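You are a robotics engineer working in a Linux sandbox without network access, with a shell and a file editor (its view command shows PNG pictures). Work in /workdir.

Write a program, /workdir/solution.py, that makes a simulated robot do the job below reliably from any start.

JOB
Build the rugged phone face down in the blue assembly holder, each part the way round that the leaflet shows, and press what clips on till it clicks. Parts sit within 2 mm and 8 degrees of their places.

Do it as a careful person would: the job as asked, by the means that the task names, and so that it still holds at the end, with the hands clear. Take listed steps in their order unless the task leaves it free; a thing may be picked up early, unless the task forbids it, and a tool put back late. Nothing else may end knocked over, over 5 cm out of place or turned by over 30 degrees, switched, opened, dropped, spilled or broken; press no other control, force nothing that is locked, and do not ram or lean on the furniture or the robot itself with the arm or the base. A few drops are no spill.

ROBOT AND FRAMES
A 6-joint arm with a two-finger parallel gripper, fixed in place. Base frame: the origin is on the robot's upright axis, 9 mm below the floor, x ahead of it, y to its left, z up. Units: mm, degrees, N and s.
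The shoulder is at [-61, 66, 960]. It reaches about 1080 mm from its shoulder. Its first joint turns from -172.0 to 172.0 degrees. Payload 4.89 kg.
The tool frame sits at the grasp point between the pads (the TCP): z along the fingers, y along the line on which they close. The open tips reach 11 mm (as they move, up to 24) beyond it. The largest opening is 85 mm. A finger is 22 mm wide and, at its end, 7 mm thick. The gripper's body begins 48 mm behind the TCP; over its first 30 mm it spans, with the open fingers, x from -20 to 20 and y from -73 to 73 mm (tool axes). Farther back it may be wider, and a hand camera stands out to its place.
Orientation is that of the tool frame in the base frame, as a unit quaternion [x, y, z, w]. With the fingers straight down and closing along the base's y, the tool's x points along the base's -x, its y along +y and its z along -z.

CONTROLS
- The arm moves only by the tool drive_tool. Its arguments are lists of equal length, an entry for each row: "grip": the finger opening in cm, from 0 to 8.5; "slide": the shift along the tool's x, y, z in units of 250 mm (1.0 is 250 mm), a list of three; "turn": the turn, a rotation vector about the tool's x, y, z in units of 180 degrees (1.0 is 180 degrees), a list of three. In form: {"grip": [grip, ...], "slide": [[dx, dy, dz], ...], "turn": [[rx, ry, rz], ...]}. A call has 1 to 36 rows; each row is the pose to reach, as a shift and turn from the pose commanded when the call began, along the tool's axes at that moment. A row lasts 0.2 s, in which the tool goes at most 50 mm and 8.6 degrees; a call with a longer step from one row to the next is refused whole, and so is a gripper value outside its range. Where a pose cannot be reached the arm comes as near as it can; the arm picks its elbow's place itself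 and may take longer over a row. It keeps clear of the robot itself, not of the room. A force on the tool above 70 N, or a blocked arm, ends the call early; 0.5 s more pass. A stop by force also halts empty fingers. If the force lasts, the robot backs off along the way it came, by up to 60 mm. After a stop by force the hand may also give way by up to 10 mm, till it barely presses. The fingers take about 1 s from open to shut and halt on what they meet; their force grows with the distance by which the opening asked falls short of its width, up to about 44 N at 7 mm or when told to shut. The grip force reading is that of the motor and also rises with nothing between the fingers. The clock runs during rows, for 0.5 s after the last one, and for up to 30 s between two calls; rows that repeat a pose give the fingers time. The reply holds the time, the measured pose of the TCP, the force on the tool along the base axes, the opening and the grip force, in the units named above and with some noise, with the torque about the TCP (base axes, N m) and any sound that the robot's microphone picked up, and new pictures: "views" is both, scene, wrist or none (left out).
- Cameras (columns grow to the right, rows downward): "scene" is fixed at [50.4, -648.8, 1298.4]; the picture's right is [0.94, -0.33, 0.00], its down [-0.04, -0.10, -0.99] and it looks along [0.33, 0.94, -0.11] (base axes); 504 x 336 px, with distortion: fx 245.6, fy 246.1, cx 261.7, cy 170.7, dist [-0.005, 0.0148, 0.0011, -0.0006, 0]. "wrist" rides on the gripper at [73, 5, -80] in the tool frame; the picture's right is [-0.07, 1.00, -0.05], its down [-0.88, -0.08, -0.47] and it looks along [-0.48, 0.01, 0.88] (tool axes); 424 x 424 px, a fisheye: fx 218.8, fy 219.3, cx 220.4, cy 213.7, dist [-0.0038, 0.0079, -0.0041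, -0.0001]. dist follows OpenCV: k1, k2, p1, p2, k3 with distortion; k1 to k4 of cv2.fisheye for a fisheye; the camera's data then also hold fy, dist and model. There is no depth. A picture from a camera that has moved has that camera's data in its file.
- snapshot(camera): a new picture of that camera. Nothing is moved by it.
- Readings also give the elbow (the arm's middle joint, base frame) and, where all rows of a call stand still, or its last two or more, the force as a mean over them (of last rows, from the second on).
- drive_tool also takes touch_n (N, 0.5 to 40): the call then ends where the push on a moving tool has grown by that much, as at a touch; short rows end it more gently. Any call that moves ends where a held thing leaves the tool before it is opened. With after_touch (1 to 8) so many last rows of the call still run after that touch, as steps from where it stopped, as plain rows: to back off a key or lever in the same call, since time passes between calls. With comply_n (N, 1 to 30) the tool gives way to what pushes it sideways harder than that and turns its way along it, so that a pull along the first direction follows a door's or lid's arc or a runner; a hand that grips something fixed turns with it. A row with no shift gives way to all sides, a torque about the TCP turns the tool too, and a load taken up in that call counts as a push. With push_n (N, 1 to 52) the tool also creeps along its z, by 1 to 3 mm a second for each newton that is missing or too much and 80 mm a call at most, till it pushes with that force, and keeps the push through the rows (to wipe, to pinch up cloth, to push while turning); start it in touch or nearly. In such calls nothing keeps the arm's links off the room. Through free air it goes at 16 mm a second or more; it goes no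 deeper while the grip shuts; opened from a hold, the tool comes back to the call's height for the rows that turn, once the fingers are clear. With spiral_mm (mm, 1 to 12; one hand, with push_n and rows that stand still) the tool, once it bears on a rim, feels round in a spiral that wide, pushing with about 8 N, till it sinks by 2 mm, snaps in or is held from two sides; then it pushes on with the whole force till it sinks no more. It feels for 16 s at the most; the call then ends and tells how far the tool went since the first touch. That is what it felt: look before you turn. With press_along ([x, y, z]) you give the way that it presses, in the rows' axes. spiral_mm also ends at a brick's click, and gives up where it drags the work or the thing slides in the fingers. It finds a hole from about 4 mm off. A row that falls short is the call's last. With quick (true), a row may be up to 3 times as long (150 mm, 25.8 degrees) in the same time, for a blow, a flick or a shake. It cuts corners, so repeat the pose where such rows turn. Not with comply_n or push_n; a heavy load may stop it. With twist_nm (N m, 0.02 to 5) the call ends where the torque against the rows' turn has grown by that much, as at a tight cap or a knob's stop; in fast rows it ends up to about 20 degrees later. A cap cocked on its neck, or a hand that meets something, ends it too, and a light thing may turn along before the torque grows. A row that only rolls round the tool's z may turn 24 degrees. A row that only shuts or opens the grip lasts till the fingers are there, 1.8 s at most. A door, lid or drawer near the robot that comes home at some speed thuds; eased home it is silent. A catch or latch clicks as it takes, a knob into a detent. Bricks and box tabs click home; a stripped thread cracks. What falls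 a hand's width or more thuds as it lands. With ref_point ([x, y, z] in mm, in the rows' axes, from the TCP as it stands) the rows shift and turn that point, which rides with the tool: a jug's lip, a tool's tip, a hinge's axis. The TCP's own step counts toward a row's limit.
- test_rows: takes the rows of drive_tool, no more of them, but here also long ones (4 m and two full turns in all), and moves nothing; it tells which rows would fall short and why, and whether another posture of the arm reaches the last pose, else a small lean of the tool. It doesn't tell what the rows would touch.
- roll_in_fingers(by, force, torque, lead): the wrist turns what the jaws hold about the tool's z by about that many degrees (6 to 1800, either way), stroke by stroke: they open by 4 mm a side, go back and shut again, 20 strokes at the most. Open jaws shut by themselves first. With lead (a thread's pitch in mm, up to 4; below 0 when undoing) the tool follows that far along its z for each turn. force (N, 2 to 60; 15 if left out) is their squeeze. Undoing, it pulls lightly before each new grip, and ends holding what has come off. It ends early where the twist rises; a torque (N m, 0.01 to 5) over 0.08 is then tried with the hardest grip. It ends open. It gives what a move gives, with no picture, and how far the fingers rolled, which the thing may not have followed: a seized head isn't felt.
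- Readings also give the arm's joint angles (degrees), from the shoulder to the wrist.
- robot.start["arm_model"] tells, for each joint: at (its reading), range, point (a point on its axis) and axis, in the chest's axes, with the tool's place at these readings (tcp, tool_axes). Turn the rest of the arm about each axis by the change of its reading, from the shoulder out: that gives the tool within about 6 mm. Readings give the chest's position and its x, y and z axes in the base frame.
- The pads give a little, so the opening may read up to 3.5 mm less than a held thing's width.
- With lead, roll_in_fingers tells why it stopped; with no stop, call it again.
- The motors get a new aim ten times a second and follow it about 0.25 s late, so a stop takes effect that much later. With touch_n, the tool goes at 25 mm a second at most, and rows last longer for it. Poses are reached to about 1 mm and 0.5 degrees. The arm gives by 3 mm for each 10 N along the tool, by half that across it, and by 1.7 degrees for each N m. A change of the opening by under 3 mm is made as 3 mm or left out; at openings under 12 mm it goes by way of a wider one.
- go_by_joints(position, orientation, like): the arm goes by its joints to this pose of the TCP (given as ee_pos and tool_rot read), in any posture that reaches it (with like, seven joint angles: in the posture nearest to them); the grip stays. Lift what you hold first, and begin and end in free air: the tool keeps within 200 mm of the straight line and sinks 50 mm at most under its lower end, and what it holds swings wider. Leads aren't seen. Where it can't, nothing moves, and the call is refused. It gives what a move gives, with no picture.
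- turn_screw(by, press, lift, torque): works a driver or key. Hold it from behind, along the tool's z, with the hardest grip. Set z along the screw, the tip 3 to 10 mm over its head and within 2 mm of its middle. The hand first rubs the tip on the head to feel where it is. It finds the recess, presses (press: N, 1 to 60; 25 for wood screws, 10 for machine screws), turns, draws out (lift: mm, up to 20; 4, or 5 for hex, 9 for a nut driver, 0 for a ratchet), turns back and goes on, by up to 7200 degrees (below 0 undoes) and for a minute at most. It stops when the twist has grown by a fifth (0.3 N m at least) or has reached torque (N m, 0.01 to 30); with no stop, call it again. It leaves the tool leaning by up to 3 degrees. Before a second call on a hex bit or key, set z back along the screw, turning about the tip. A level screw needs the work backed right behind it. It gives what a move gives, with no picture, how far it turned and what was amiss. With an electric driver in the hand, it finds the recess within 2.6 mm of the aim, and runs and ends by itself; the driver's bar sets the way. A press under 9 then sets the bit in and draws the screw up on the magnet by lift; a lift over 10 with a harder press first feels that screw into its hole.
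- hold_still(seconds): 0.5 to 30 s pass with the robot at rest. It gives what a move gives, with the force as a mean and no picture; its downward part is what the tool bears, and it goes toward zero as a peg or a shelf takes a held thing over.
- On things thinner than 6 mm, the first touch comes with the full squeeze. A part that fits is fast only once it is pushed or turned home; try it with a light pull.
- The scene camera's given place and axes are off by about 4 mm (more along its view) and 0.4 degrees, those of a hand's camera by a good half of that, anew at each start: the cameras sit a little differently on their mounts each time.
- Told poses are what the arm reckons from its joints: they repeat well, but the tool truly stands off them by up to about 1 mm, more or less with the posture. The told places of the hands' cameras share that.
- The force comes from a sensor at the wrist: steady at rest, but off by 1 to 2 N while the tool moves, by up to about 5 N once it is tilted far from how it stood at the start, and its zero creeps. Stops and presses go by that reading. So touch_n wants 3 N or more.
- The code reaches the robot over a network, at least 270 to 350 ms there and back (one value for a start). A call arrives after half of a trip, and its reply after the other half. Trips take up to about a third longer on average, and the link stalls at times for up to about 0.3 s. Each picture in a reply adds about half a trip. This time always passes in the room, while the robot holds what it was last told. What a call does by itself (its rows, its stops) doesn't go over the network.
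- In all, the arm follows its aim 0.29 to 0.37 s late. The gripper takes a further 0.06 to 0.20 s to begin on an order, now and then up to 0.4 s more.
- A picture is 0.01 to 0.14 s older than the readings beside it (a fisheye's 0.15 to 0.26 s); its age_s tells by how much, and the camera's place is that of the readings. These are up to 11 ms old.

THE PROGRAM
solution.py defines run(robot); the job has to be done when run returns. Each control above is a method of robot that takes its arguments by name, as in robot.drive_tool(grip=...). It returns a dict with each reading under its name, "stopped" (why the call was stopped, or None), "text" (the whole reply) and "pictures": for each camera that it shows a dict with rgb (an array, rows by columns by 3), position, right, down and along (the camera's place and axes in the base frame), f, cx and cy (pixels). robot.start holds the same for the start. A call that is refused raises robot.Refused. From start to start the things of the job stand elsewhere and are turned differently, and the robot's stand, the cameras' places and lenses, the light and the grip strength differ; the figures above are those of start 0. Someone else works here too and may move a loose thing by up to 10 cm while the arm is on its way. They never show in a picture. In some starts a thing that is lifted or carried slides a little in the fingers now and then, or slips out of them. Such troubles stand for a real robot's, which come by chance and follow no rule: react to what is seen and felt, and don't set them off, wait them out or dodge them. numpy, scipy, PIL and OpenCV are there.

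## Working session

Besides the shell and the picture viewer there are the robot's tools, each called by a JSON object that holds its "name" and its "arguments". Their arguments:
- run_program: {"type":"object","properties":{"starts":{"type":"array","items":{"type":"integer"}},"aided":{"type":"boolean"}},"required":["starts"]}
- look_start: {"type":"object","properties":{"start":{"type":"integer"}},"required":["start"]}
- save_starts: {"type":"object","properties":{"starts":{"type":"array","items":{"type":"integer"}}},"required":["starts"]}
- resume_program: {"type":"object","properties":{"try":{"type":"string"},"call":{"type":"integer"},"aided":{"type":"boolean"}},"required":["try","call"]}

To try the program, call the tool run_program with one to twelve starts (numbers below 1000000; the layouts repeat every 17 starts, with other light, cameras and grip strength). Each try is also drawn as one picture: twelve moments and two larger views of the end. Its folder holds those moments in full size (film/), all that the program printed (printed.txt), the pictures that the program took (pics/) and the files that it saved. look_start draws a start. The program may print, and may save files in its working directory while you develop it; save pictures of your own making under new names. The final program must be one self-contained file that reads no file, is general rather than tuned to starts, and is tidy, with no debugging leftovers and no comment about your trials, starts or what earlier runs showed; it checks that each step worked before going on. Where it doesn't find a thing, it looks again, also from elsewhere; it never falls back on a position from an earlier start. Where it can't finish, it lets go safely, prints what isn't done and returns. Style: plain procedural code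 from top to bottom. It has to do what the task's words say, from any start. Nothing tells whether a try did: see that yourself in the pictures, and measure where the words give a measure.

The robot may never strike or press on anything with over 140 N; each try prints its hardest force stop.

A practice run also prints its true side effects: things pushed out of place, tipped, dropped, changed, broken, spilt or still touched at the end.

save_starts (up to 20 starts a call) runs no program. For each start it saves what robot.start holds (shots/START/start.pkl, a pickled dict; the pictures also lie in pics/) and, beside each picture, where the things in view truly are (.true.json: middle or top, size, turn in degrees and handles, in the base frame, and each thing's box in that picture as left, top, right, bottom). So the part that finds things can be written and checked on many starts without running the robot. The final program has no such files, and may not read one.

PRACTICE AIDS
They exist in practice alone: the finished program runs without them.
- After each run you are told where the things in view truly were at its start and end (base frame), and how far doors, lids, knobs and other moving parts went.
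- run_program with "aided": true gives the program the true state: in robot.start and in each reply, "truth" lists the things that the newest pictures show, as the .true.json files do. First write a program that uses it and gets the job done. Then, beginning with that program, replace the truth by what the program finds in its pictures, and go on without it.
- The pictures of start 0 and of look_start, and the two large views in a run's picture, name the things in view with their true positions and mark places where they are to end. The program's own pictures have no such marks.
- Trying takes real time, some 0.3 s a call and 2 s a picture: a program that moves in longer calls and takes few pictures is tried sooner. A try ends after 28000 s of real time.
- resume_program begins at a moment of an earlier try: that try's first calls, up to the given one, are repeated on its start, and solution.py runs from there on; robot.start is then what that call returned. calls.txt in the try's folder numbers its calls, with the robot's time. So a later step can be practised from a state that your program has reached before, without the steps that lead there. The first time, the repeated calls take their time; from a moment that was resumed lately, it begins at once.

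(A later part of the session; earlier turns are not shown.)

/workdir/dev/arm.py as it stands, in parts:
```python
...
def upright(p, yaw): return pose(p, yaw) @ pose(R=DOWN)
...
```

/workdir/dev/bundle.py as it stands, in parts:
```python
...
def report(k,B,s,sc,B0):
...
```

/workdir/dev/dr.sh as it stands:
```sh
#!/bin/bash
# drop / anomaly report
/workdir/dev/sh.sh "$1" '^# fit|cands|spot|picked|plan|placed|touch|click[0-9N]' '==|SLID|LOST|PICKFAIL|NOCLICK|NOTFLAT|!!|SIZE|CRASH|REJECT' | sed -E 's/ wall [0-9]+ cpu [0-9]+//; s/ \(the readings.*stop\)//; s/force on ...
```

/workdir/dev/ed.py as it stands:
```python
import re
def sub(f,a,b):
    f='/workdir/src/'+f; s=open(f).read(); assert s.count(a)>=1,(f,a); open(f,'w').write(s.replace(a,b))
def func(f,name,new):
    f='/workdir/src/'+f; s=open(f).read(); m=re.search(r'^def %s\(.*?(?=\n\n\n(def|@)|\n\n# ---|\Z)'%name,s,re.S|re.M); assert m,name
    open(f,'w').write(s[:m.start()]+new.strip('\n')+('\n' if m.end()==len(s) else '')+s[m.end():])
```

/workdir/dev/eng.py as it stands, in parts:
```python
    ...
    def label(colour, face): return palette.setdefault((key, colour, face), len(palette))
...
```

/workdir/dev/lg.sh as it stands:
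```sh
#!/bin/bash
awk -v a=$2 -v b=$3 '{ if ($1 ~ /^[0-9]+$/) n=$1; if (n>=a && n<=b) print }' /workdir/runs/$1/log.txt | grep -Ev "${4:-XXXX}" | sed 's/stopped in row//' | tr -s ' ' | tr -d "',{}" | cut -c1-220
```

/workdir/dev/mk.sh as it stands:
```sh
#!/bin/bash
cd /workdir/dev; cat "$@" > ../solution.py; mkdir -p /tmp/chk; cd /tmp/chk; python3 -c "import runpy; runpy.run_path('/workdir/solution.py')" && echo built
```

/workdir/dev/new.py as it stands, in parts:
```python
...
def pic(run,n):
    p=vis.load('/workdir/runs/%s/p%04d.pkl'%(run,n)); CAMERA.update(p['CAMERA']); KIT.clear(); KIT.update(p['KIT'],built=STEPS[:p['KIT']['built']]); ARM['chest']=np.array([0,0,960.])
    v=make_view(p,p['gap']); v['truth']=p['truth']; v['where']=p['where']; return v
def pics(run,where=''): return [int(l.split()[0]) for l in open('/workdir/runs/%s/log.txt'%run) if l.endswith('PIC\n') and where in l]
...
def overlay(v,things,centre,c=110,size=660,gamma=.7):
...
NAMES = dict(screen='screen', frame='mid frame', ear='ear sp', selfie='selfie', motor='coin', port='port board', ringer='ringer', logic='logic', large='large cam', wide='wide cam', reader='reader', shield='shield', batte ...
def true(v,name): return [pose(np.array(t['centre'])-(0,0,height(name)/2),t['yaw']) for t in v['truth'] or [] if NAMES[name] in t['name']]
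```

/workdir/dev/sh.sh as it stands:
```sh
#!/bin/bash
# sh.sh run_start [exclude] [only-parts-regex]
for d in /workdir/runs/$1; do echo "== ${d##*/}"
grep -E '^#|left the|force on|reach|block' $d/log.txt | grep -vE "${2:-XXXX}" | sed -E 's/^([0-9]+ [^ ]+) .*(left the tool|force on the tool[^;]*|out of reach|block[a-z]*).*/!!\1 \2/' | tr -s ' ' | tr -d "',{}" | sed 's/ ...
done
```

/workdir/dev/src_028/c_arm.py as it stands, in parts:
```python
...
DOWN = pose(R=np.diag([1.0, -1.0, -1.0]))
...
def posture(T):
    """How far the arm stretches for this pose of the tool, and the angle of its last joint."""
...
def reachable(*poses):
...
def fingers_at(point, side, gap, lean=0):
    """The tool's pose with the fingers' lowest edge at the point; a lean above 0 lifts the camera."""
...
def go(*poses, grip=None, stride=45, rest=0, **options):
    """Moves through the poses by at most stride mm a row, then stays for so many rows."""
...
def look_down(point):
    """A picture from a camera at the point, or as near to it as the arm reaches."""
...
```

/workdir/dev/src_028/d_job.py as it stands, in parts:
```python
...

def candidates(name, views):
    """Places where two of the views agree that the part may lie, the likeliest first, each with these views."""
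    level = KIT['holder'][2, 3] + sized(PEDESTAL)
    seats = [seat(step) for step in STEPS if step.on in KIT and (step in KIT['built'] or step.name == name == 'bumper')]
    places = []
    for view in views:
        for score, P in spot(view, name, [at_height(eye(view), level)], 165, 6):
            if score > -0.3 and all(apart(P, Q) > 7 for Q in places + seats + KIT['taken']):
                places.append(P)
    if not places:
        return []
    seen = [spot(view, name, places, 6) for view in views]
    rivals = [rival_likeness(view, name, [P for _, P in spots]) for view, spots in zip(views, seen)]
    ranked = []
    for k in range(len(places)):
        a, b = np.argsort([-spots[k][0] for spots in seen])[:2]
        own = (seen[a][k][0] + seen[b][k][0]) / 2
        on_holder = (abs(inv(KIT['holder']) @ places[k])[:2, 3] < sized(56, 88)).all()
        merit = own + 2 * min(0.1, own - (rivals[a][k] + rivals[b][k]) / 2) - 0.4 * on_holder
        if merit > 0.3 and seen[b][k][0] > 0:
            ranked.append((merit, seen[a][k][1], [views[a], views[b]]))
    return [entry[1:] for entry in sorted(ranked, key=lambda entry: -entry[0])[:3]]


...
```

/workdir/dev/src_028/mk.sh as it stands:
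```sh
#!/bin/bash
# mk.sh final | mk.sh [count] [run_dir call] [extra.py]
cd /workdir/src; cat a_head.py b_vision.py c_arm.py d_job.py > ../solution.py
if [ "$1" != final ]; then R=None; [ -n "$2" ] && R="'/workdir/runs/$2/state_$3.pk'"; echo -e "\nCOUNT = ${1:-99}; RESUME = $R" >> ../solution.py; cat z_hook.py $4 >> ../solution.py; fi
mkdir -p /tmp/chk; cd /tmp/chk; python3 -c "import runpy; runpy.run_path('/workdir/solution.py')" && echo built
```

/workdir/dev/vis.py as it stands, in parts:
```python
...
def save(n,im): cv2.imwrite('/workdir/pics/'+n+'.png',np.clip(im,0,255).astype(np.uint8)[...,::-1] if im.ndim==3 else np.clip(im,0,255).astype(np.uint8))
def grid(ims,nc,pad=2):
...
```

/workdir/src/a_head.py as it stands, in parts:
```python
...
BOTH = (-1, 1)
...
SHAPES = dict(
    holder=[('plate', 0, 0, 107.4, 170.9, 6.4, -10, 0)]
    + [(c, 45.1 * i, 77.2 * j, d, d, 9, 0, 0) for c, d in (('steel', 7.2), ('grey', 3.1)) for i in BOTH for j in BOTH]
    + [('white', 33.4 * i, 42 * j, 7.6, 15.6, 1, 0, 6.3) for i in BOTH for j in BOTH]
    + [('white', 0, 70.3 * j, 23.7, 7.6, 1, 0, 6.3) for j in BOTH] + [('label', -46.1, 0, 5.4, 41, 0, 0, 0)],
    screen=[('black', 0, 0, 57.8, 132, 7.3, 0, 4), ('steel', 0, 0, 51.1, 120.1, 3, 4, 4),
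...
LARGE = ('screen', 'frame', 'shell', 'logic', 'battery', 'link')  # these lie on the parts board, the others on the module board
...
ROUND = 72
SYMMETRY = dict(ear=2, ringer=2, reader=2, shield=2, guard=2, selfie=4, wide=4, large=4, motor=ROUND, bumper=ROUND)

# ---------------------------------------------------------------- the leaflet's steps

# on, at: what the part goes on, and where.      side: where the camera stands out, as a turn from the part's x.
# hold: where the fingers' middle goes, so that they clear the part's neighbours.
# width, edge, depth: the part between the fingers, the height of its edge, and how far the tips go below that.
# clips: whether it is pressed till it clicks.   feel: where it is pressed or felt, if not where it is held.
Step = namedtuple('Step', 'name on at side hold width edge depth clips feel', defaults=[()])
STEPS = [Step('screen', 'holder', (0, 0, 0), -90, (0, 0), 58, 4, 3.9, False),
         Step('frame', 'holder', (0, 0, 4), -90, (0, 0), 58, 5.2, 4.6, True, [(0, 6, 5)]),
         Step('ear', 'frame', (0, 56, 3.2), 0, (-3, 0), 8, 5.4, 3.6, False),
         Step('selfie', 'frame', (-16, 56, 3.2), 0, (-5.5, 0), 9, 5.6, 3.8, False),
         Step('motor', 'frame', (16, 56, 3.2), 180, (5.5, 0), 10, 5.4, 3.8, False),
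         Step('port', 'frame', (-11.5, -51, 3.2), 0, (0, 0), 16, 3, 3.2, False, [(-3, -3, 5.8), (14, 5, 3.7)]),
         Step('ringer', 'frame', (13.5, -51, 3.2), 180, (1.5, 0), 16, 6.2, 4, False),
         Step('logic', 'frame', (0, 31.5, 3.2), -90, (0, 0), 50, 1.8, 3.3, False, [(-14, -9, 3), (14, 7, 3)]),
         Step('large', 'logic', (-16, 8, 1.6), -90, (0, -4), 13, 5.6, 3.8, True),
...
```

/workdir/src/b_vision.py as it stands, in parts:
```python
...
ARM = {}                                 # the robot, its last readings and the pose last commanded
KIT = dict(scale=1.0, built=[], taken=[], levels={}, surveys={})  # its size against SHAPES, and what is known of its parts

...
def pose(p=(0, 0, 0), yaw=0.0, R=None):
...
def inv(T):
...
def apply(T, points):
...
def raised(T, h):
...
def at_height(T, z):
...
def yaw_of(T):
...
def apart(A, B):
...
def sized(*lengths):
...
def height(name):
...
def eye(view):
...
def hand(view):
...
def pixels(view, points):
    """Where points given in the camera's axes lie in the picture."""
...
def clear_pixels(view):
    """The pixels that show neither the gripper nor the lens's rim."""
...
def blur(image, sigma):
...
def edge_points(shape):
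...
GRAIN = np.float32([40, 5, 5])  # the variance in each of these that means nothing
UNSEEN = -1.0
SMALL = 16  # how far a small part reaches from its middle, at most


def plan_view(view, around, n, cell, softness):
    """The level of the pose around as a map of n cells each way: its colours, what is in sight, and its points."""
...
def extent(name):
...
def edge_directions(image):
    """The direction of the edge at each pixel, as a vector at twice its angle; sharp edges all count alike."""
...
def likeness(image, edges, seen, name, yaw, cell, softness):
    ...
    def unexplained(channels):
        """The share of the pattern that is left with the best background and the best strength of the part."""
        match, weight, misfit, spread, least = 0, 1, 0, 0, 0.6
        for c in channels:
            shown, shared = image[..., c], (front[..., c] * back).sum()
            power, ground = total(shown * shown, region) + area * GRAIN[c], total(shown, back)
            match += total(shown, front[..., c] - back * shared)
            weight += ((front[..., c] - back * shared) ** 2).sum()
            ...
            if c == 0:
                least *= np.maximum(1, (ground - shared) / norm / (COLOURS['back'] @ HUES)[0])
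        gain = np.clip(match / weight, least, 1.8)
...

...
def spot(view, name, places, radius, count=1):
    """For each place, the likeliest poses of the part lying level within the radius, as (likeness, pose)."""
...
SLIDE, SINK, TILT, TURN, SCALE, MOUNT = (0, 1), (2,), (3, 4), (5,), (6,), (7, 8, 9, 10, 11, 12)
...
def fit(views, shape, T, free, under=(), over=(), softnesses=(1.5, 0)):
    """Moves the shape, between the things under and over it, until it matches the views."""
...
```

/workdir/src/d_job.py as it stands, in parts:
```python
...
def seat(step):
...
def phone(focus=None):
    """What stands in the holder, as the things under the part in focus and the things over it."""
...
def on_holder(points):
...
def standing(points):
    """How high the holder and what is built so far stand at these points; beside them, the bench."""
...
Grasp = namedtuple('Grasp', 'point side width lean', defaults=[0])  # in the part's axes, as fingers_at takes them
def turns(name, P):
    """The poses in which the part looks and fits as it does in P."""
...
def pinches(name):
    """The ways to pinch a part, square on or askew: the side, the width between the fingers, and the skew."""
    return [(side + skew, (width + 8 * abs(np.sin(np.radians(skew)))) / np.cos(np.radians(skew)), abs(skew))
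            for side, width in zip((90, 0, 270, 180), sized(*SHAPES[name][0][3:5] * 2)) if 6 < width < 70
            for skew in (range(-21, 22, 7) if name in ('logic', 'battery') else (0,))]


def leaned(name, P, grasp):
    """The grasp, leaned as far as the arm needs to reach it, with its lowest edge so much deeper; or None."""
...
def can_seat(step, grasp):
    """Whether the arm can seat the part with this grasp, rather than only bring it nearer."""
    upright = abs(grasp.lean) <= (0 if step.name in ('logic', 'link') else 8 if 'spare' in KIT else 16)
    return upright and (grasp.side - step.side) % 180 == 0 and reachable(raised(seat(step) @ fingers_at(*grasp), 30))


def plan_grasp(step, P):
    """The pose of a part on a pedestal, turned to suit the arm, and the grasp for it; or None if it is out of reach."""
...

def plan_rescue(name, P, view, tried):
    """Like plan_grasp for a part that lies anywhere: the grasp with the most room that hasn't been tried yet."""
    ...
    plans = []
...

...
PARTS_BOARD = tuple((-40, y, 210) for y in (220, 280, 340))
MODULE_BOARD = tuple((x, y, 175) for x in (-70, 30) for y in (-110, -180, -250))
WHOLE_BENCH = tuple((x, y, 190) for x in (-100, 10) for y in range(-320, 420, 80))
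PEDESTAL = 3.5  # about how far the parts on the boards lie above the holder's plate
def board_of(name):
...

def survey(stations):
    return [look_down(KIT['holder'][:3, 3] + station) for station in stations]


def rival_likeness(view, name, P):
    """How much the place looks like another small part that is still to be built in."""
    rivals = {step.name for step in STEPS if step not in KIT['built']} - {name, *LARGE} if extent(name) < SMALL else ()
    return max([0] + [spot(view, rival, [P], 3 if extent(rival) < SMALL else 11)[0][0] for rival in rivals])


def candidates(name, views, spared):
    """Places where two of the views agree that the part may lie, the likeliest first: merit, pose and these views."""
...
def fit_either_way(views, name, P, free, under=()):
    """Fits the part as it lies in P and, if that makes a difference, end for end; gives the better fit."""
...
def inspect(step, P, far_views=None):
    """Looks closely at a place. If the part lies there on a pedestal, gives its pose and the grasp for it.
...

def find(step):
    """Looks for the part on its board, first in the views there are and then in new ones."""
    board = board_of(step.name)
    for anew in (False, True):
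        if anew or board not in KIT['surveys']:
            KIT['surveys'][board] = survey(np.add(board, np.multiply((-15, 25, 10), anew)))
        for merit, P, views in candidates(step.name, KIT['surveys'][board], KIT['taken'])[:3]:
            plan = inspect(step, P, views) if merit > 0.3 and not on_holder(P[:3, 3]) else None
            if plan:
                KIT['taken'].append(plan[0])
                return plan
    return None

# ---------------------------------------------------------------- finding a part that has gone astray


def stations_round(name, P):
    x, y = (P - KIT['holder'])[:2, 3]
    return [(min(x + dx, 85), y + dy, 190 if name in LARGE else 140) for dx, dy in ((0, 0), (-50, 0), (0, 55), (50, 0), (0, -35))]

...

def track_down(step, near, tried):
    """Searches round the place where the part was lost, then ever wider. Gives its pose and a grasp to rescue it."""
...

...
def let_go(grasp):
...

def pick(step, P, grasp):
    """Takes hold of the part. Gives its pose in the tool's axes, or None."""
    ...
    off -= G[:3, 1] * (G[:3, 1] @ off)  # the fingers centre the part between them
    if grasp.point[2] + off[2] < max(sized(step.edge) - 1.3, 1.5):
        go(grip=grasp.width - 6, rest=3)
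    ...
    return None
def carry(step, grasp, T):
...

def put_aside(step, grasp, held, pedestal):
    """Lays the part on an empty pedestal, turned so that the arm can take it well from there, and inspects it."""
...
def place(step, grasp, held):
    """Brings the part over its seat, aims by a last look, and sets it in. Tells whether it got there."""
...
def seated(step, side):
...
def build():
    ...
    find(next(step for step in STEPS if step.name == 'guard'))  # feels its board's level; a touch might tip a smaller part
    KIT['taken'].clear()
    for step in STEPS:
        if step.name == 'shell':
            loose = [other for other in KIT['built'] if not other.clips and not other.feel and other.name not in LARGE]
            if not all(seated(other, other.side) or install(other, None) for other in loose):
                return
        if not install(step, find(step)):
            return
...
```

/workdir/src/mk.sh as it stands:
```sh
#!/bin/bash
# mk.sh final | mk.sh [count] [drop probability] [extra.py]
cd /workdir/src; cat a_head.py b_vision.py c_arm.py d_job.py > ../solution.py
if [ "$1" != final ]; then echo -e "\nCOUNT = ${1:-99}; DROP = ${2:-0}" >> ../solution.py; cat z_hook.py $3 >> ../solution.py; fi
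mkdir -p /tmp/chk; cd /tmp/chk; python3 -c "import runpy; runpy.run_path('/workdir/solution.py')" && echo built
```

```bash
cd /workdir/dev
cat > t24.py <<'E'
from new import *
ims=[]
for a in sys.argv[1:]:
    run,n=a.split(':'); v=pic(run,int(n)); ims.append(vis.label(cv2.resize(np.clip(v['rgb'],0,255),(530,530),interpolation=cv2.INTER_CUBIC),a))
vis.save('a',vis.grid(ims,3))
E
python3 t24.py 032_start0:254 032_start0:2144 032_start15:166 032_start15:1110 032_start15:1410 032_start5:270
```

```text
(no output)
```

View /workdir/pics/a.png

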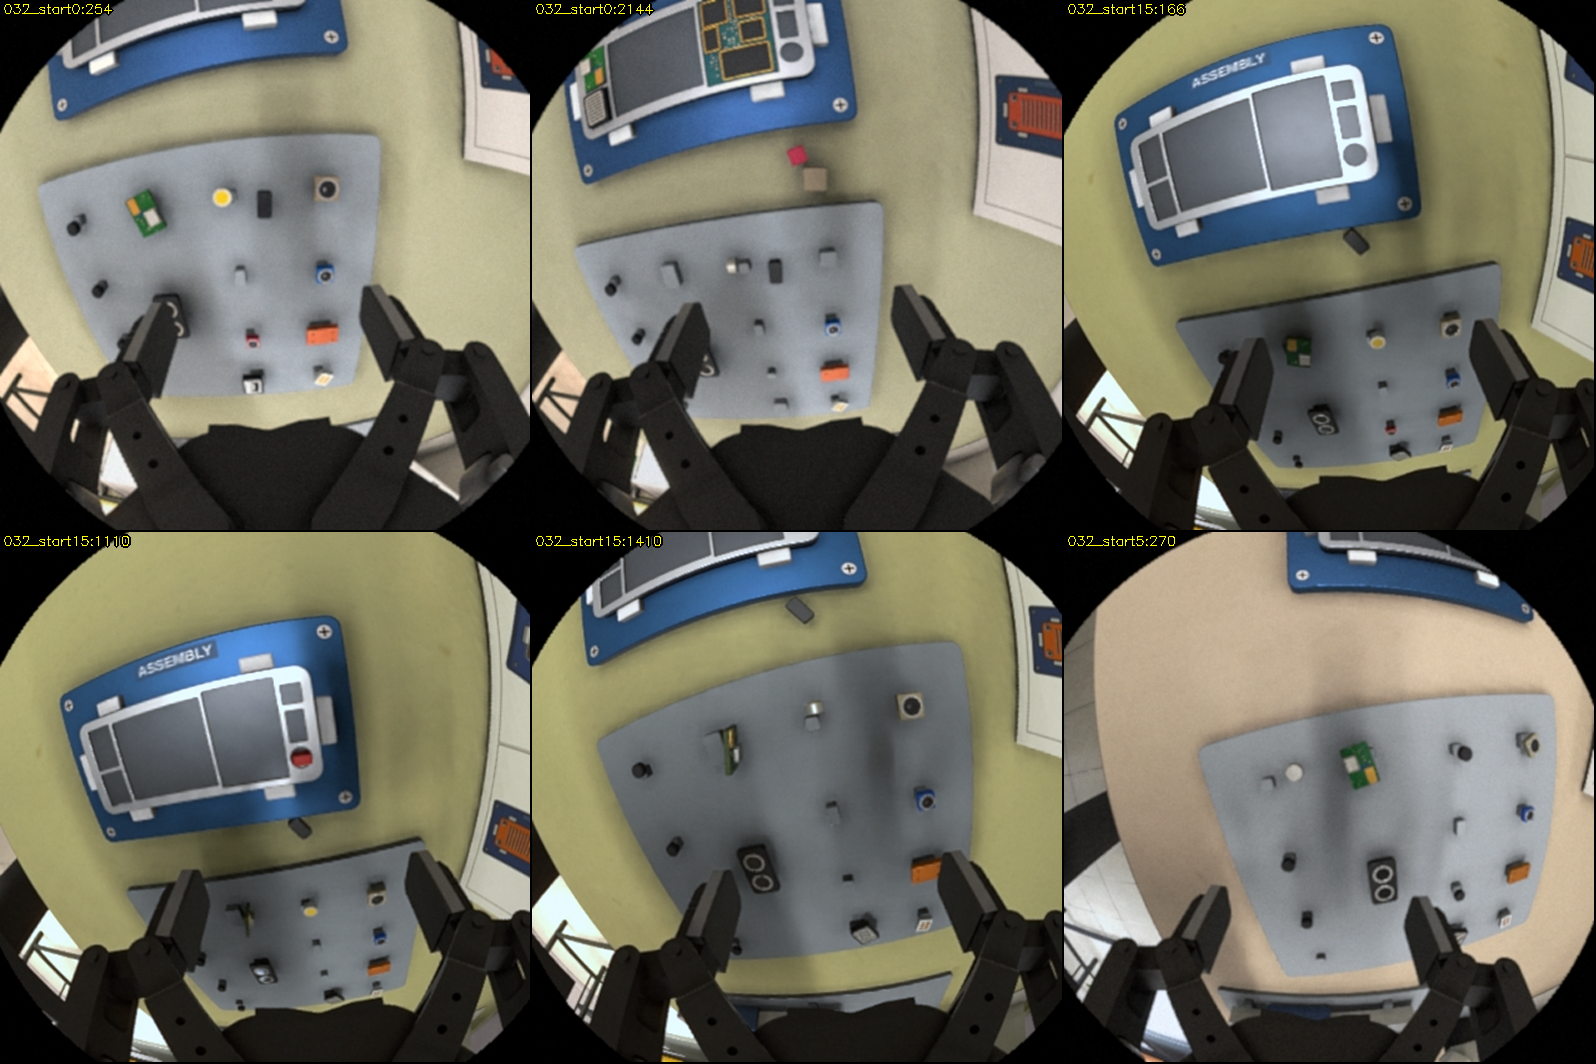

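```bash
cd /workdir/dev; ./lg.sh 032_start11 197 200 | grep '#'; ./lg.sh 032_start5 189 198 | grep '#';./lg.sh 032_start0 920 928 | grep '#'; cat > t25.py <<'E'
from new import *
ims=[]; name=sys.argv[1]
for a in sys.argv[2:]:
    run,n=a.split(':'); v=pic(run,int(n)); T=true(v,name)
    P=min(T,key=lambda P:apart(P,eye(v))) if T else at_height(hand(v)@pose((45,0,0)),KIT['holder'][2,3]+3)
    s,P=spot(v,name,[P],3 if T else 12)[0]; print(a,bool(T),'%.2f'%s,{r:round(float(spot(v,r,[P],3)[0][0]),2) for r in ('wide','large','bumper','motor','ear','guard')},'q%.2f'%fit_either_way([v],name,P,SLIDE)[1])
    ims.append(vis.label(overlay(v,[],P[:3,3],40,260,1),a))
vis.save('a',vis.grid(ims,6))
E
python3 t25.py selfie 032_start11:199 032_start5:191 032_start5:193 032_start5:195 032_start0:924 032_start0:926
```

```text
# spot -0.90
# @199 REJECT
# STATE ear 189 wall 308 cpu 52
# @189 cands 0.67(-72 -175 3) 0.61(-71 -171 3) 0.59(-47 -307 3)
# spot 0.63
# @191 REJECT
# spot 0.54
# @193 REJECT
# spot 0.80
# fit1(0.48 -0.34 0.00 y0.3) q0.83
# fit3(-0.16 -0.06 -0.70 y-0.0) q0.81
# fit1(0.09 0.06 0.00 y-0.1) q0.83
# fit1(0.27 0.02 0.00 y0.0) q0.71
# fit2(0.07 0.01 0.00 y0.2) q0.78
# @197 plan (678.3 108.1 747.9 y-164.6) s0 l0
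# picked gap 2.7
# GAVEUP
# STATE ear 922 wall 1433 cpu 410
# @922 cands 0.99(23 -223 3) 0.80(21 -221 3) 0.16(-37 -37 3)
# spot 0.93
# fit1(0.14 0.05 0.00 y-0.3) q0.87
# fit3(0.92 -0.34 6.17 y-0.0) q0.54
# @924 REJECT
# spot 0.88
# fit1(0.62 0.23 0.00 y-0.4) q0.83
# fit3(-1.00 0.26 -5.23 y-0.0) q0.56
# fit1(0.88 -0.22 0.00 y0.3) q0.84
# fit1(0.41 0.10 0.00 y0.0) q0.79
# fit2(0.13 0.04 0.00 y0.1) q0.80
# @928 plan (697.8 154.0 761.3 y179.9) s0 l0
032_start11:199 True -0.90 {'wide': -0.9, 'large': -0.9, 'bumper': -0.03, 'motor': -0.9, 'ear': -0.9, 'guard': 0.34} q0.19
032_start5:191 True 0.23 {'wide': -0.77, 'large': -0.36, 'bumper': -0.85, 'motor': -0.76, 'ear': 0.12, 'guard': 0.43} q0.72
032_start5:193 True 0.08 {'wide': -0.9, 'large': -0.24, 'bumper': -0.67, 'motor': -0.9, 'ear': 0.08, 'guard': 0.34} q0.64
032_start5:195 True 0.81 {'wide': -0.9, 'large': -0.9, 'bumper': -0.9, 'motor': -0.9, 'ear': -0.9, 'guard': 0.25} q0.83
032_start0:924 True 0.93 {'wide': 0.15, 'large': -0.9, 'bumper': -0.55, 'motor': -0.52, 'ear': -0.9, 'guard': 0.21} q0.87
032_start0:926 True 0.90 {'wide': -0.01, 'large': -0.9, 'bumper': -0.64, 'motor': -0.87, 'ear': -0.9, 'guard': 0.24} q0.83
```

View /workdir/pics/a.png

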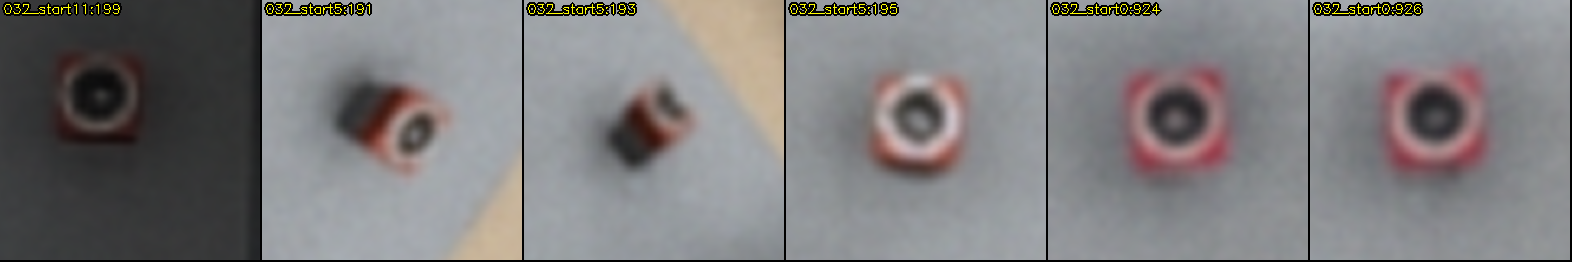

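```bash
cd /workdir/dev; python3 - <<'E'
from ed import *
sub('b_vision.py',"least *= np.maximum(1, (ground","least *= np.maximum(DIMMEST, (ground")
sub('b_vision.py',"UNSEEN = -1.0\n","UNSEEN = -1.0\nDIMMEST = 0.4  # the share of the light that is left in the deepest shadow\n")
E
python3 t25.py selfie 032_start11:199; cat > t26.py <<'E'
from new import *
cv2.setNumThreads(1)
# margin of true over false candidates in the first module board survey
if len(sys.argv)>2: exec(sys.argv[2])
for d in sorted(glob.glob('/workdir/runs/'+sys.argv[1])):
    run=d.split('/')[-1]; ns=pics(run,'survey')[:6]; vs=[pic(run,n) for n in ns]; out=[]; taken=[]
    for k,st in enumerate(STEPS[:17]):
        if st.name in LARGE: continue
        KIT['built']=STEPS[:k]; T=sum((true(v,st.name) for v in vs),[])
        if not T: out.append(st.name+'?'); continue
        c=[(m,min(apart(P,Q) for Q in T)<8) for m,P,_ in candidates(st.name,vs,taken) if not on_holder(P[:3,3])]; taken+=T
        tr=[m for m,t in c if t]; f=[m for m,t in c if not t]
        out.append('%s %s/%.2f'%(st.name[:3],','.join('%.2f'%m for m in tr[:4 if st.name=='bumper' else 1]),max(f+[-1])))
    print(run,' '.join(out).replace('0.','.'),flush=True)
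E
python3 t26.py '032*' & python3 t26.py '032*' 'DIMMEST=1' > o.txt; wait; echo; cat o.txt
```

```text
032_start11:199 True 0.69 {'wide': -0.9, 'large': -0.9, 'bumper': -0.03, 'motor': -0.9, 'ear': -0.9, 'guard': 0.2} q0.89
032_start0 ear 1.18/.82 sel .99/.11 mot 1.19/.94 por 1.18/-.11 rin .95/.05 lar 1.10/.13 wid .97/-.28 rea 1.18/.77 shi 1.13/.68 gua 1.05/.68 bum 1.09,1.07,1.06/1.06
032_start11 ear 1.16/.85 sel 1.05/.44 mot 1.17/1.01 por 1.17/.04 rin 1.05/-.11 lar .99/-.07 wid .98/.59 rea 1.14/.78 shi 1.16/-1.00 gua 1.10/.64 bum 1.07,1.05,1.01/1.05
032_start15 ear 1.17/.94 sel .96/.79 mot 1.19/1.00 por 1.17/-.81 rin .92/.01 lar /.30 wid .72/.52 rea 1.14/.76 shi 1.14/-1.00 gua .96/.60 bum 1.11,1.08/1.08
032_start5 ear 1.16/.94 sel /.67 mot 1.18/1.03 por 1.17/.11 rin /.60 lar .94/.73 wid .83/.86 rea 1.07/-.00 shi 1.15/.14 gua 1.06/.74 bum 1.05/1.13

032_start0 ear 1.18/.82 sel .99/.11 mot 1.19/.94 por 1.18/-.11 rin .95/.05 lar 1.10/.13 wid .97/-.28 rea 1.18/.77 shi 1.13/.68 gua 1.05/.68 bum 1.09,1.07,1.06/1.06
032_start11 ear 1.16/.85 sel 1.05/.44 mot 1.17/1.01 por 1.17/.04 rin 1.05/-.11 lar .99/-.07 wid .98/.59 rea 1.14/.78 shi 1.16/-1.00 gua 1.10/.64 bum 1.07,1.05,1.01/1.05
032_start15 ear 1.17/.94 sel .96/.79 mot 1.19/1.00 por 1.17/-.81 rin .92/.01 lar /.30 wid .72/.52 rea 1.14/.76 shi 1.14/-1.00 gua .96/.60 bum 1.11,1.08/1.08
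032_start5 ear 1.16/.94 sel /.67 mot 1.18/1.03 por 1.17/.11 rin /.60 lar .94/.73 wid .83/.86 rea 1.07/-.00 shi 1.15/.14 gua 1.06/.74 bum 1.05/1.13
```

```bash
cd /workdir/dev; cat > t27.py <<'E'
from new import *
# true first positions of small parts relative to the holder, all runs
allp=[]
for d in sorted(glob.glob('/workdir/runs/02[78]*')+glob.glob('/workdir/runs/032*')+glob.glob('/workdir/runs/026*')):
    run=d.split('/')[-1]; seen={}
    for n in pics(run)[14:110]:
        v=pic(run,n)
        for t in v['truth'] or []:
            q=np.array(t['centre'])-KIT['holder'][:3,3]
            if any(NAMES[k] in t['name'] for k in NAMES if k not in LARGE) and q[1]<-58 and 4<q[2]<8: seen.setdefault((t['name'],tuple(np.round(q[:2]/15))),q)
    q=np.array(list(seen.values()))
    if len(q): print(run,len(q),q.min(0)[:2].round(),q.max(0)[:2].round())
E
python3 t27.py; python3 t24.py $(for r in 032_start15; do grep "survey.*PIC" ../runs/$r/log.txt | head -6 | awk -v r=$r '{print r":"$1}'; done)
```

```text
026_start1 5 [ -66. -308.] [  -4. -147.]
027_start14 14 [-119. -282.] [  43. -138.]
027_start2 15 [-100. -280.] [  53. -126.]
027_start3 14 [-105. -289.] [  64. -116.]
027_start7 14 [ -80. -332.] [ 108. -149.]
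028_start0 14 [ -81. -271.] [  74. -122.]
028_start10 14 [-125. -309.] [  58. -124.]
028_start11 14 [ -95. -269.] [  55. -109.]
028_start12 14 [-150. -302.] [ 58. -99.]
028_start13 15 [ -90. -312.] [  78. -153.]
028_start15 16 [ -42. -276.] [ 121. -109.]
028_start16 14 [ -95. -326.] [  98. -126.]
028_start4 16 [-159. -286.] [  12. -109.]
028_start5 14 [ -79. -316.] [ 114. -131.]
028_start6 15 [-136. -287.] [  18. -125.]
028_start8 14 [-181. -315.] [  34. -101.]
028_start9 14 [-141. -275.] [  48. -110.]
032_start0 14 [ -81. -271.] [  74. -122.]
032_start11 13 [ -95. -269.] [  55. -109.]
032_start15 18 [ -42. -277.] [ 121. -107.]
032_start5 13 [ -79. -316.] [ 114. -131.]
```

View /workdir/pics/a.png

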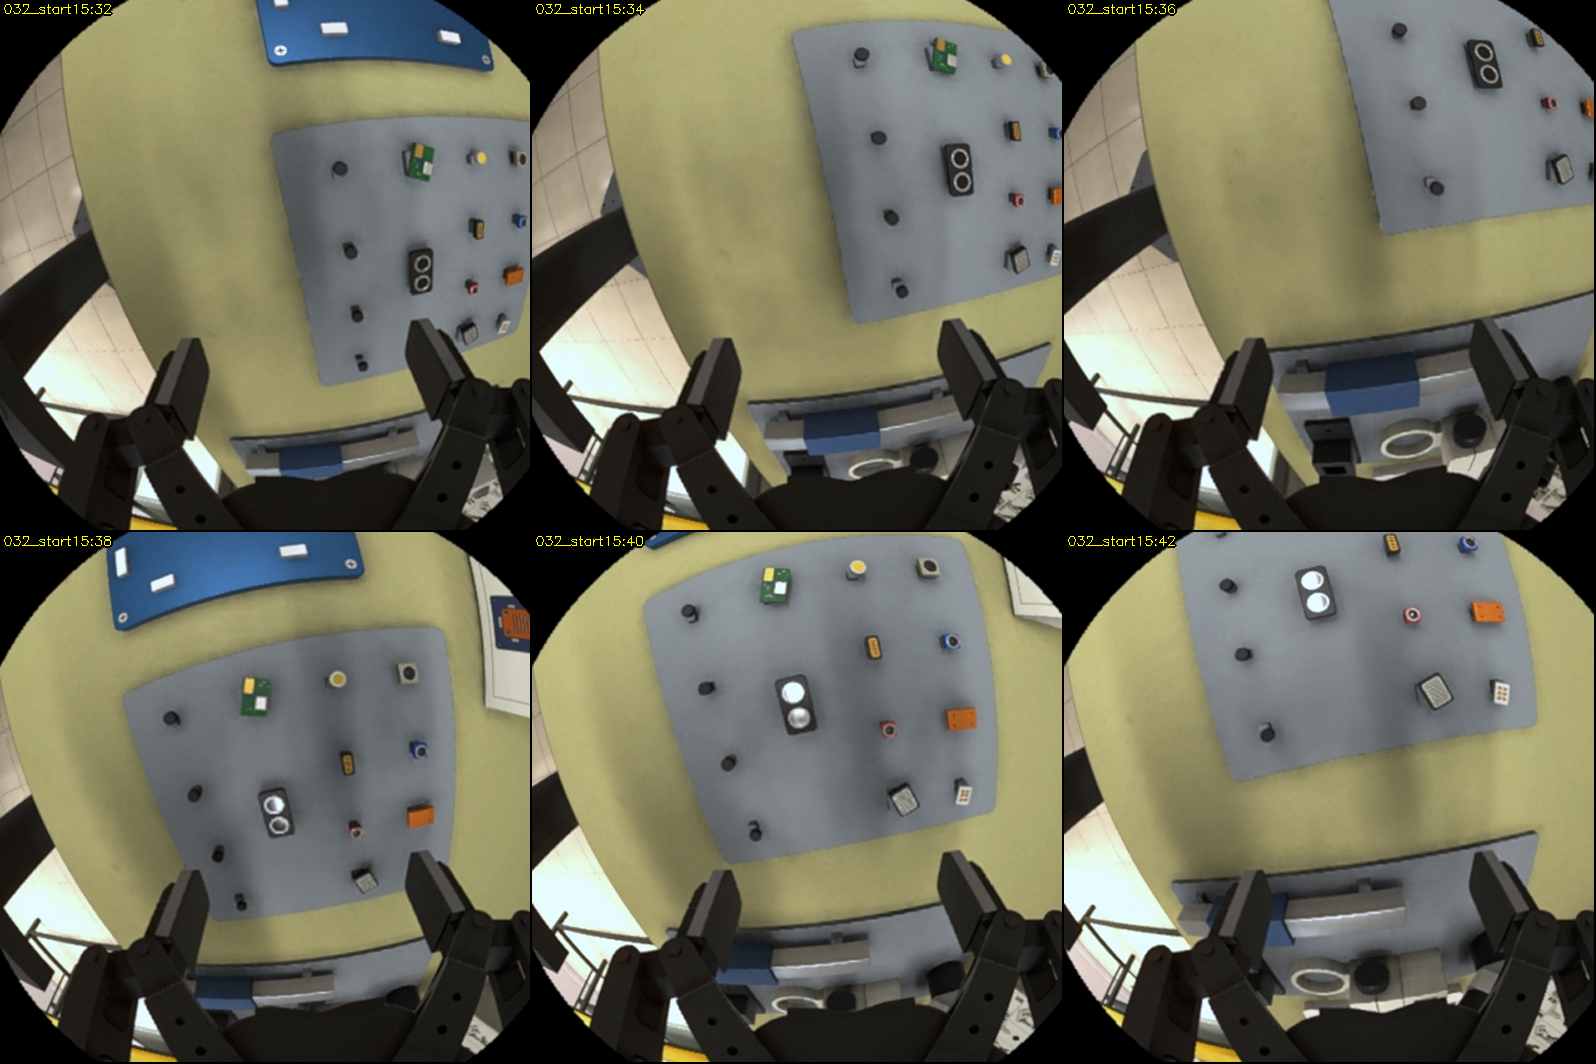

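```bash
cd /workdir/dev
python3 - <<'E'
from ed import *
sub('a_head.py',"motor=ROUND, bumper=ROUND)\n",'''motor=ROUND, bumper=ROUND)


def add_faces(name):
    """A small part that has fallen may lie on its top, side or end. Enters these as plain blocks; gives their names."""
    colour, _, _, w, h, r, _, body = SHAPES[name][0]
    top = max(block[7] for block in SHAPES[name])
    faces = {name + ' on its top': (w, h, r, 0, top, SYMMETRY.get(name, 2)), name + ' on its side': (w, (body + top) / 2, .3, 0, h, 2)}
    if h < w < 16:
        faces[name + ' on its end'] = (h, top, .3, 0, w, 2)
    for face, (*block, SYMMETRY[face]) in faces.items():
        SHAPES[face] = [(colour, 0, 0, *block)]
    return list(faces)


FACES = {name: [name] + ([] if name in LARGE else add_faces(name)) for name in list(SHAPES)[1:]}
''')
f='d_job.py'
sub(f,"upright = abs(grasp.lean) <= (0 if step.name in ('logic', 'link') else 8 if 'spare' in KIT else 16)","upright = abs(grasp.lean) <= dict(screen=16, frame=16, logic=0, link=0).get(step.name, 8)")
sub(f,"MODULE_BOARD = tuple((x, y, 175) for x in (-70, 30) for y in (-110, -180, -250))","MODULE_BOARD = tuple((x, y, 165) for x in (-110, -30, 50) for y in (-130, -205, -280))")
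sub(f,"WHOLE_BENCH = tuple((x, y, 190) for x in (-100, 10) for y in range(-320, 420, 80))","WHOLE_BENCH = tuple((x, y, 210) for x in (-100, 10) for y in range(-200, 420, 100))")
sub('b_vision.py',"built=[], taken=[], ","built=[], ")
func(f,'clutter','''
def clutter(views, name, P, grasp):
    """How much stands where the fingers come down and close: on the holder as built, elsewhere by the edges seen."""
    feet = apply(pose(grasp.point, grasp.side), [(x, side * (grasp.width / 2 + y), 0) for x in range(-13, 14)
                                                 for y in range(-1, 14) for side in BOTH])
    block = sized(*SHAPES[name][0][1:5])
    feet = apply(P, feet[(abs(feet[:, :2] - block[:2]) > block[2:] / 2 + 3).any(1)] * (1, 1, 0) + (0, 0, height(name) / 2))
    edges = [cv2.remap(view['edges'], np.float32(pixels(view, apply(inv(eye(view)), [feet]))), None, cv2.INTER_LINEAR)[0]
             for view in views]
    return np.where(on_holder(feet), standing(feet) > feet[:, 2], np.mean(edges, 0)).mean()
''')
func(f,'plan_rescue','''
def plan_rescue(name, P, views, tried):
    """Like plan_grasp for a part that lies anywhere: the grasp with the most room that hasn't been tried yet."""
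    views = [dict(view, edges=(edge_directions(blur(view['rgb'], 0.8)) ** 2).sum(-1)) for view in views]
    x, y, w, h, _, _, edge = sized(*SHAPES[name][0][1:])
    low = -3 if name in LARGE and name != 'link' else min(0, edge - 4.5)
    plans = []
    for U in turns(name, P)[:3]:
        for side, width, skew in pinches(name):
            for shift in np.linspace(-1, 1, 5) * max(8, (w + h - width) / 4):
                grasp = leaned(name, U, Grasp(apply(pose((x, y, low), side), (shift, 0, 0)), side, width))
                if grasp:
                    T = U @ fingers_at(*grasp)
                    again = sum(np.exp(-(apart(T, S) / 8) ** 2) * (T[:3, 1] @ S[:3, 1]) ** 8 for S in tried)
                    strain = abs(shift) / 800 + (skew + abs(grasp.lean)) / 300 + abs(posture(T)[1]) / 2e4 + T[2, 1] ** 2
                    plans.append((clutter(views, name, U, grasp) + 0.2 * again + strain, U, grasp))
    return min(plans, key=first)[1:] if plans else None
''')
sub(f,"if 6 < width < 70\n            for skew in (range(-21, 22, 7) if name in ('logic', 'battery') else (0,))]","\n            for skew in (range(-21, 22, 7) if name in ('logic', 'battery') else (0,))\n            if width < 70 and (name != 'link' or side % 180)]")
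sub(f,"* 2)) \n","* 2))\n")
func(f,'survey','''
def survey(stations):
    return [dict(look_down(KIT['holder'][:3, 3] + station), station=station) for station in stations]


def blank_out(views, name, P):
    """From now on, the views don't count where they show this thing."""
    for view in views:
        uv = np.clip(pixels(view, apply(inv(eye(view)) @ P, edge_points(SHAPES[name]))), -2e3, 2e3)
        cv2.fillConvexPoly(clear_pixels(view), cv2.convexHull(np.int32(uv.round())), 0)
''')
func(f,'candidates','''
def candidates(name, views):
    """Places where the part may lie, the likeliest first: its merit, its pose and the two views that show it best."""
    level, radius = KIT['holder'][2, 3] + sized(PEDESTAL), 165 if name in LARGE else 110
    sightings = [entry for view in views for entry in spot(view, name, [at_height(eye(view), level)], radius, 6)]
    places = []
    for _, P in sorted(sightings, key=first, reverse=True):
        if len(places) < 8 and all(apart(P, Q) > 15 for Q in places):
            places.append(P)
    ranked = []
    for spots in zip(*[spot(view, name, places, 6) for view in views]):
        a, b = np.argsort([-score for score, _ in spots])[:2]
        own, P = spots[a]
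        merit = (own + max(0, spots[b][0])) / 2 + 2 * min(0.1, own - rival_likeness(views[a], name, P))
        ranked.append((merit, P, [views[a], views[b]]))
    return sorted(ranked, key=first, reverse=True)
''')
func(f,'find','''
def find(step):
    """Looks for the part on its board, in the first views of it and then in new ones.

    Gives its pose and the grasp for it; failing that, the likeliest place and None.
    """
    board = board_of(step.name)
    if board not in KIT['surveys']:
        KIT['surveys'][board] = survey(board)
    for anew in (False, True):
        views = survey(np.add(board, (-20, 25, 10))) if anew else KIT['surveys'][board]
        blank_out(views, 'holder', KIT['holder'])
        ranked = candidates(step.name, views)
        for merit, P, pair in ranked[:4]:
            plan = inspect(step, P, pair) if merit > 0.3 else None
            if plan:
                return plan
    return ranked[0][1], None
''')
func(f,'size_up','''
def changes(references):
    """Looks again from where the reference views were taken; gives the middles of the small things that are new."""
    pairs = list(zip(references, survey([view['station'] for view in references])))
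    middle = pose(np.mean([eye(view)[:3, 3] for view in references], 0))
    layers, places = [], []
    for z in range(-8, 26, 3):
        change, count = 0, 0
        for pair in pairs:
            (old, seen, points), (new, seen_now, _) = [plan_view(view, at_height(middle, KIT['holder'][2, 3] + z), 250, 1, 0.8)
                                                       for view in pair]
            seen = cv2.erode(seen * seen_now, np.ones((5, 5)))
            difference = np.sqrt(new) - np.sqrt(old * new[seen > 0].mean() / old[seen > 0].mean())
            change, count = change + seen * np.clip(abs(difference).max(-1) - 0.3, 0, 1), count + seen
        layers.append(blur(change / np.maximum(count, 2), 3))
        places.append(points)
    best = np.max(layers, 0)
    peaks = np.argwhere((best == cv2.dilate(best, np.ones((21, 21)))) & (best > max(0.12, best.max() / 2)))
    peaks = peaks[np.argsort(-best[tuple(peaks.T)])[:3]]
    return [pose(places[np.argmax([layer[i, j] for layer in layers])][i, j]) for i, j in peaks]


def size_up(face, middle, radius, views):
    """How sure it is that a part lies on this face near the place, at whatever height and slant, and its pose."""
    shape, under = SHAPES[face], sum(phone(), [])
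    P = pose(middle[:3, 3] - (0, 0, height(face) / 2))
    starts = [spot(views[0], face, [P], radius)[0][1]]
    if face not in LARGE:
        starts += [P @ pose(yaw=yaw) for yaw in range(0, 360 // SYMMETRY.get(face, 1), 45)]
    fits = [fit(views[:1], shape, Q, SLIDE + TURN * (SYMMETRY.get(face) != ROUND), under, softnesses=(2, 1)) for Q in starts]
    P, _ = fit(views, shape, max(fits, key=lambda result: result[1])[0], SLIDE + SINK, under, softnesses=(3, 1.5))
    P, quality = fit_either_way(views, face, P, SLIDE + SINK + TILT, under)
    own = np.median([spot(view, face, [P], 2.5)[0][0] for view in views])
    possible = -3 < P[2, 3] - standing(P[None, :3, 3])[0] < 35 and P[2, 2] > 0.55 and apart(P, middle) < 1.5 * radius
    return possible * (quality + max(0, own)) / 2, P


def whereabouts(name, last, references):
    """Where a part that has gone astray may have its middle, as a place, a radius and what speaks for it."""
    lost_at = ARM['at']
    yield raised(last, height(name) / 2), 18, 0
    if name in LARGE:
        for stations in (stations_round(name, lost_at), WHOLE_BENCH):
            yield from ((P, 18, 0) for _, P, _ in candidates(name, survey(stations))[:3])
    else:
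        for views in filter(None, (references, KIT['surveys'][MODULE_BOARD])):
            yield from ((P, 4 + extent(name) / 2, 0.3) for P in changes(views))
''')
func(f,'track_down','''
def track_down(name, last, references):
    """Searches until it is sure of the part, or else takes the best: the face it lies on, its pose and views of it."""
    best = (0.4, None)
    for middle, radius, bonus in whereabouts(name, last, references):
        views = survey(stations_round(name, middle))
        for face in FACES[name]:
            certainty, P = size_up(face, middle, radius, views)
            best = max(best, (certainty + bonus, (face, P, views)), key=first)
        if best[0] > 0.68:
            break
    return best[1]
''')
sub(f,"def pick(step, P, grasp):","def pick(name, P, grasp):")
sub(f,"max(sized(step.edge) - 1.3, 1.5)","max(sized(SHAPES[name][0][7]) - 1.2, 1.5)")
func(f,'put_aside','''
def put_aside(step, grasp, held):
    """Lays the part on the spare pedestal, turned so that the arm can take it well from there. Gives its pose."""
    def cost(P):
        T, plan = P @ inv(held), plan_grasp(step, P)
        return (not reachable(T, raised(T, 30)), not (plan and can_seat(step, plan[1])),
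                abs((yaw_of(inv(KIT['spare']) @ P) + 90) % 180 - 90) + abs(posture(T)[1] - posture(ARM['aim'])[1]) / 6)

    ways = [KIT['spare'] @ pose(yaw=yaw) for yaw in range(-18, 19, 6)] if step.name in LARGE else [tipping_place()]
    P = min((U @ pose(yaw=yaw) for U in ways for yaw in (0, 180)), key=cost)
    if carry(step, grasp, raised(P @ inv(held), 10)):
        go(raised(P @ inv(held), -2), stride=1, touch_n=3)
    let_go(grasp)
    return P


def tipping_place():
    """The spare pedestal, with its y the way in which the arm can point with its fingers nearly level."""
    return pose(KIT['spare'][:3, 3], np.degrees(np.arctan2(KIT['holder'][1, 3], KIT['holder'][0, 3])) - 5)


def tip_over(face, P):
    """Rolls a part a quarter turn along its y: takes it with the fingers nearly level, sets it down with them upright."""
    width, length = sized(*SHAPES[face][0][3:5])
    grasp = Grasp((0, 7.5 - length / 2, 0), 90, width, 62)
    T = tipping_place() @ fingers_at((0, 7, 0), 90, width, -np.clip(2.7 * (length - 5.5), 0, 22))
    if pick(face, P, grasp) is not None and go(raised(ARM['aim'], 12), raised(T, 22), raised(T, 12)):
        go(T, stride=1, touch_n=3)
        let_go(grasp)
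    go(raised(T, 30))
''')
func(f,'install','''
def retrieve(step, last, references):
    """Brings a part that has gone astray onto the spare pedestal, right way up. Gives its pose and the grasp, or None."""
    tried = []
    for _ in range(10):
        sighting = track_down(step.name, last, references)
        if sighting is None:
            break
        face, last, views = sighting
        spare = KIT.setdefault('spare', pose(last[:3, 3], yaw_of(last)))
        if apart(last, spare) < 16 and abs(last - spare)[2, 3] < 3:
            P = at_height(pose(last[:3, 3], yaw_of(last)), spare[2, 3])
            askew, P = min(((abs(yaw_of(inv(tipping_place()) @ U)), U) for U in turns(face, P)), key=first)
            plan = inspect(step, P) if face == step.name else None
            if plan:
                return plan
            if face != step.name and askew < 20:
                tip_over(face, P)
                continue
        plan = plan_rescue(face, last, views, tried)
        if plan is None:
            break
        held = pick(face, *plan)
        tried.append(plan[0] @ fingers_at(*plan[1]))
        if held is not None:
            last = put_aside(step, plan[1], held)
    return None


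def install(step, P, grasp):
    """Builds in the part that lies in the pose P. If it is lost or misses its seat, retrieves it and starts over."""
    references = []
    if grasp:
        if step.name in ('screen', 'frame'):
            KIT['spare'] = P
        if step.name not in LARGE:
            references = survey(np.linspace((0, 40, 160), (*(P - KIT['holder'])[:2, 3], 160), 4))
        blank_out(references + KIT['surveys'][board_of(step.name)], step.name, P)
    plan = grasp and (P, grasp)
    for _ in range(6):
        plan = plan or retrieve(step, P, references)
        if plan is None:
            break
        (P, grasp), plan = plan, None
        held = pick(step.name, P, grasp)
        if held is not None and not can_seat(step, grasp):
            P = put_aside(step, grasp, held)
            plan = inspect(step, P)
        elif held is not None and place(step, grasp, held):
            if seated(step, grasp.side):
                return True
            P = seat(step)
    return False
''')
sub(f,"    KIT['taken'].clear()\n","")
sub(f,"install(other, None)","install(other, seat(other), None)")
sub(f,"install(step, find(step))","install(step, *find(step))")
E
python3 t26.py '032*' | cut -c1-200
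```

```text
Traceback (most recent call last):
  File "/workdir/dev/t26.py", line 11, in <module>
    c=[(m,min(apart(P,Q) for Q in T)<8) for m,P,_ in candidates(st.name,vs,taken) if not on_holder(P[:3,3])]; taken+=T
                                                     ~~~~~~~~~~^^^^^^^^^^^^^^^^^^
TypeError: candidates() takes 2 positional arguments but 3 were given
```

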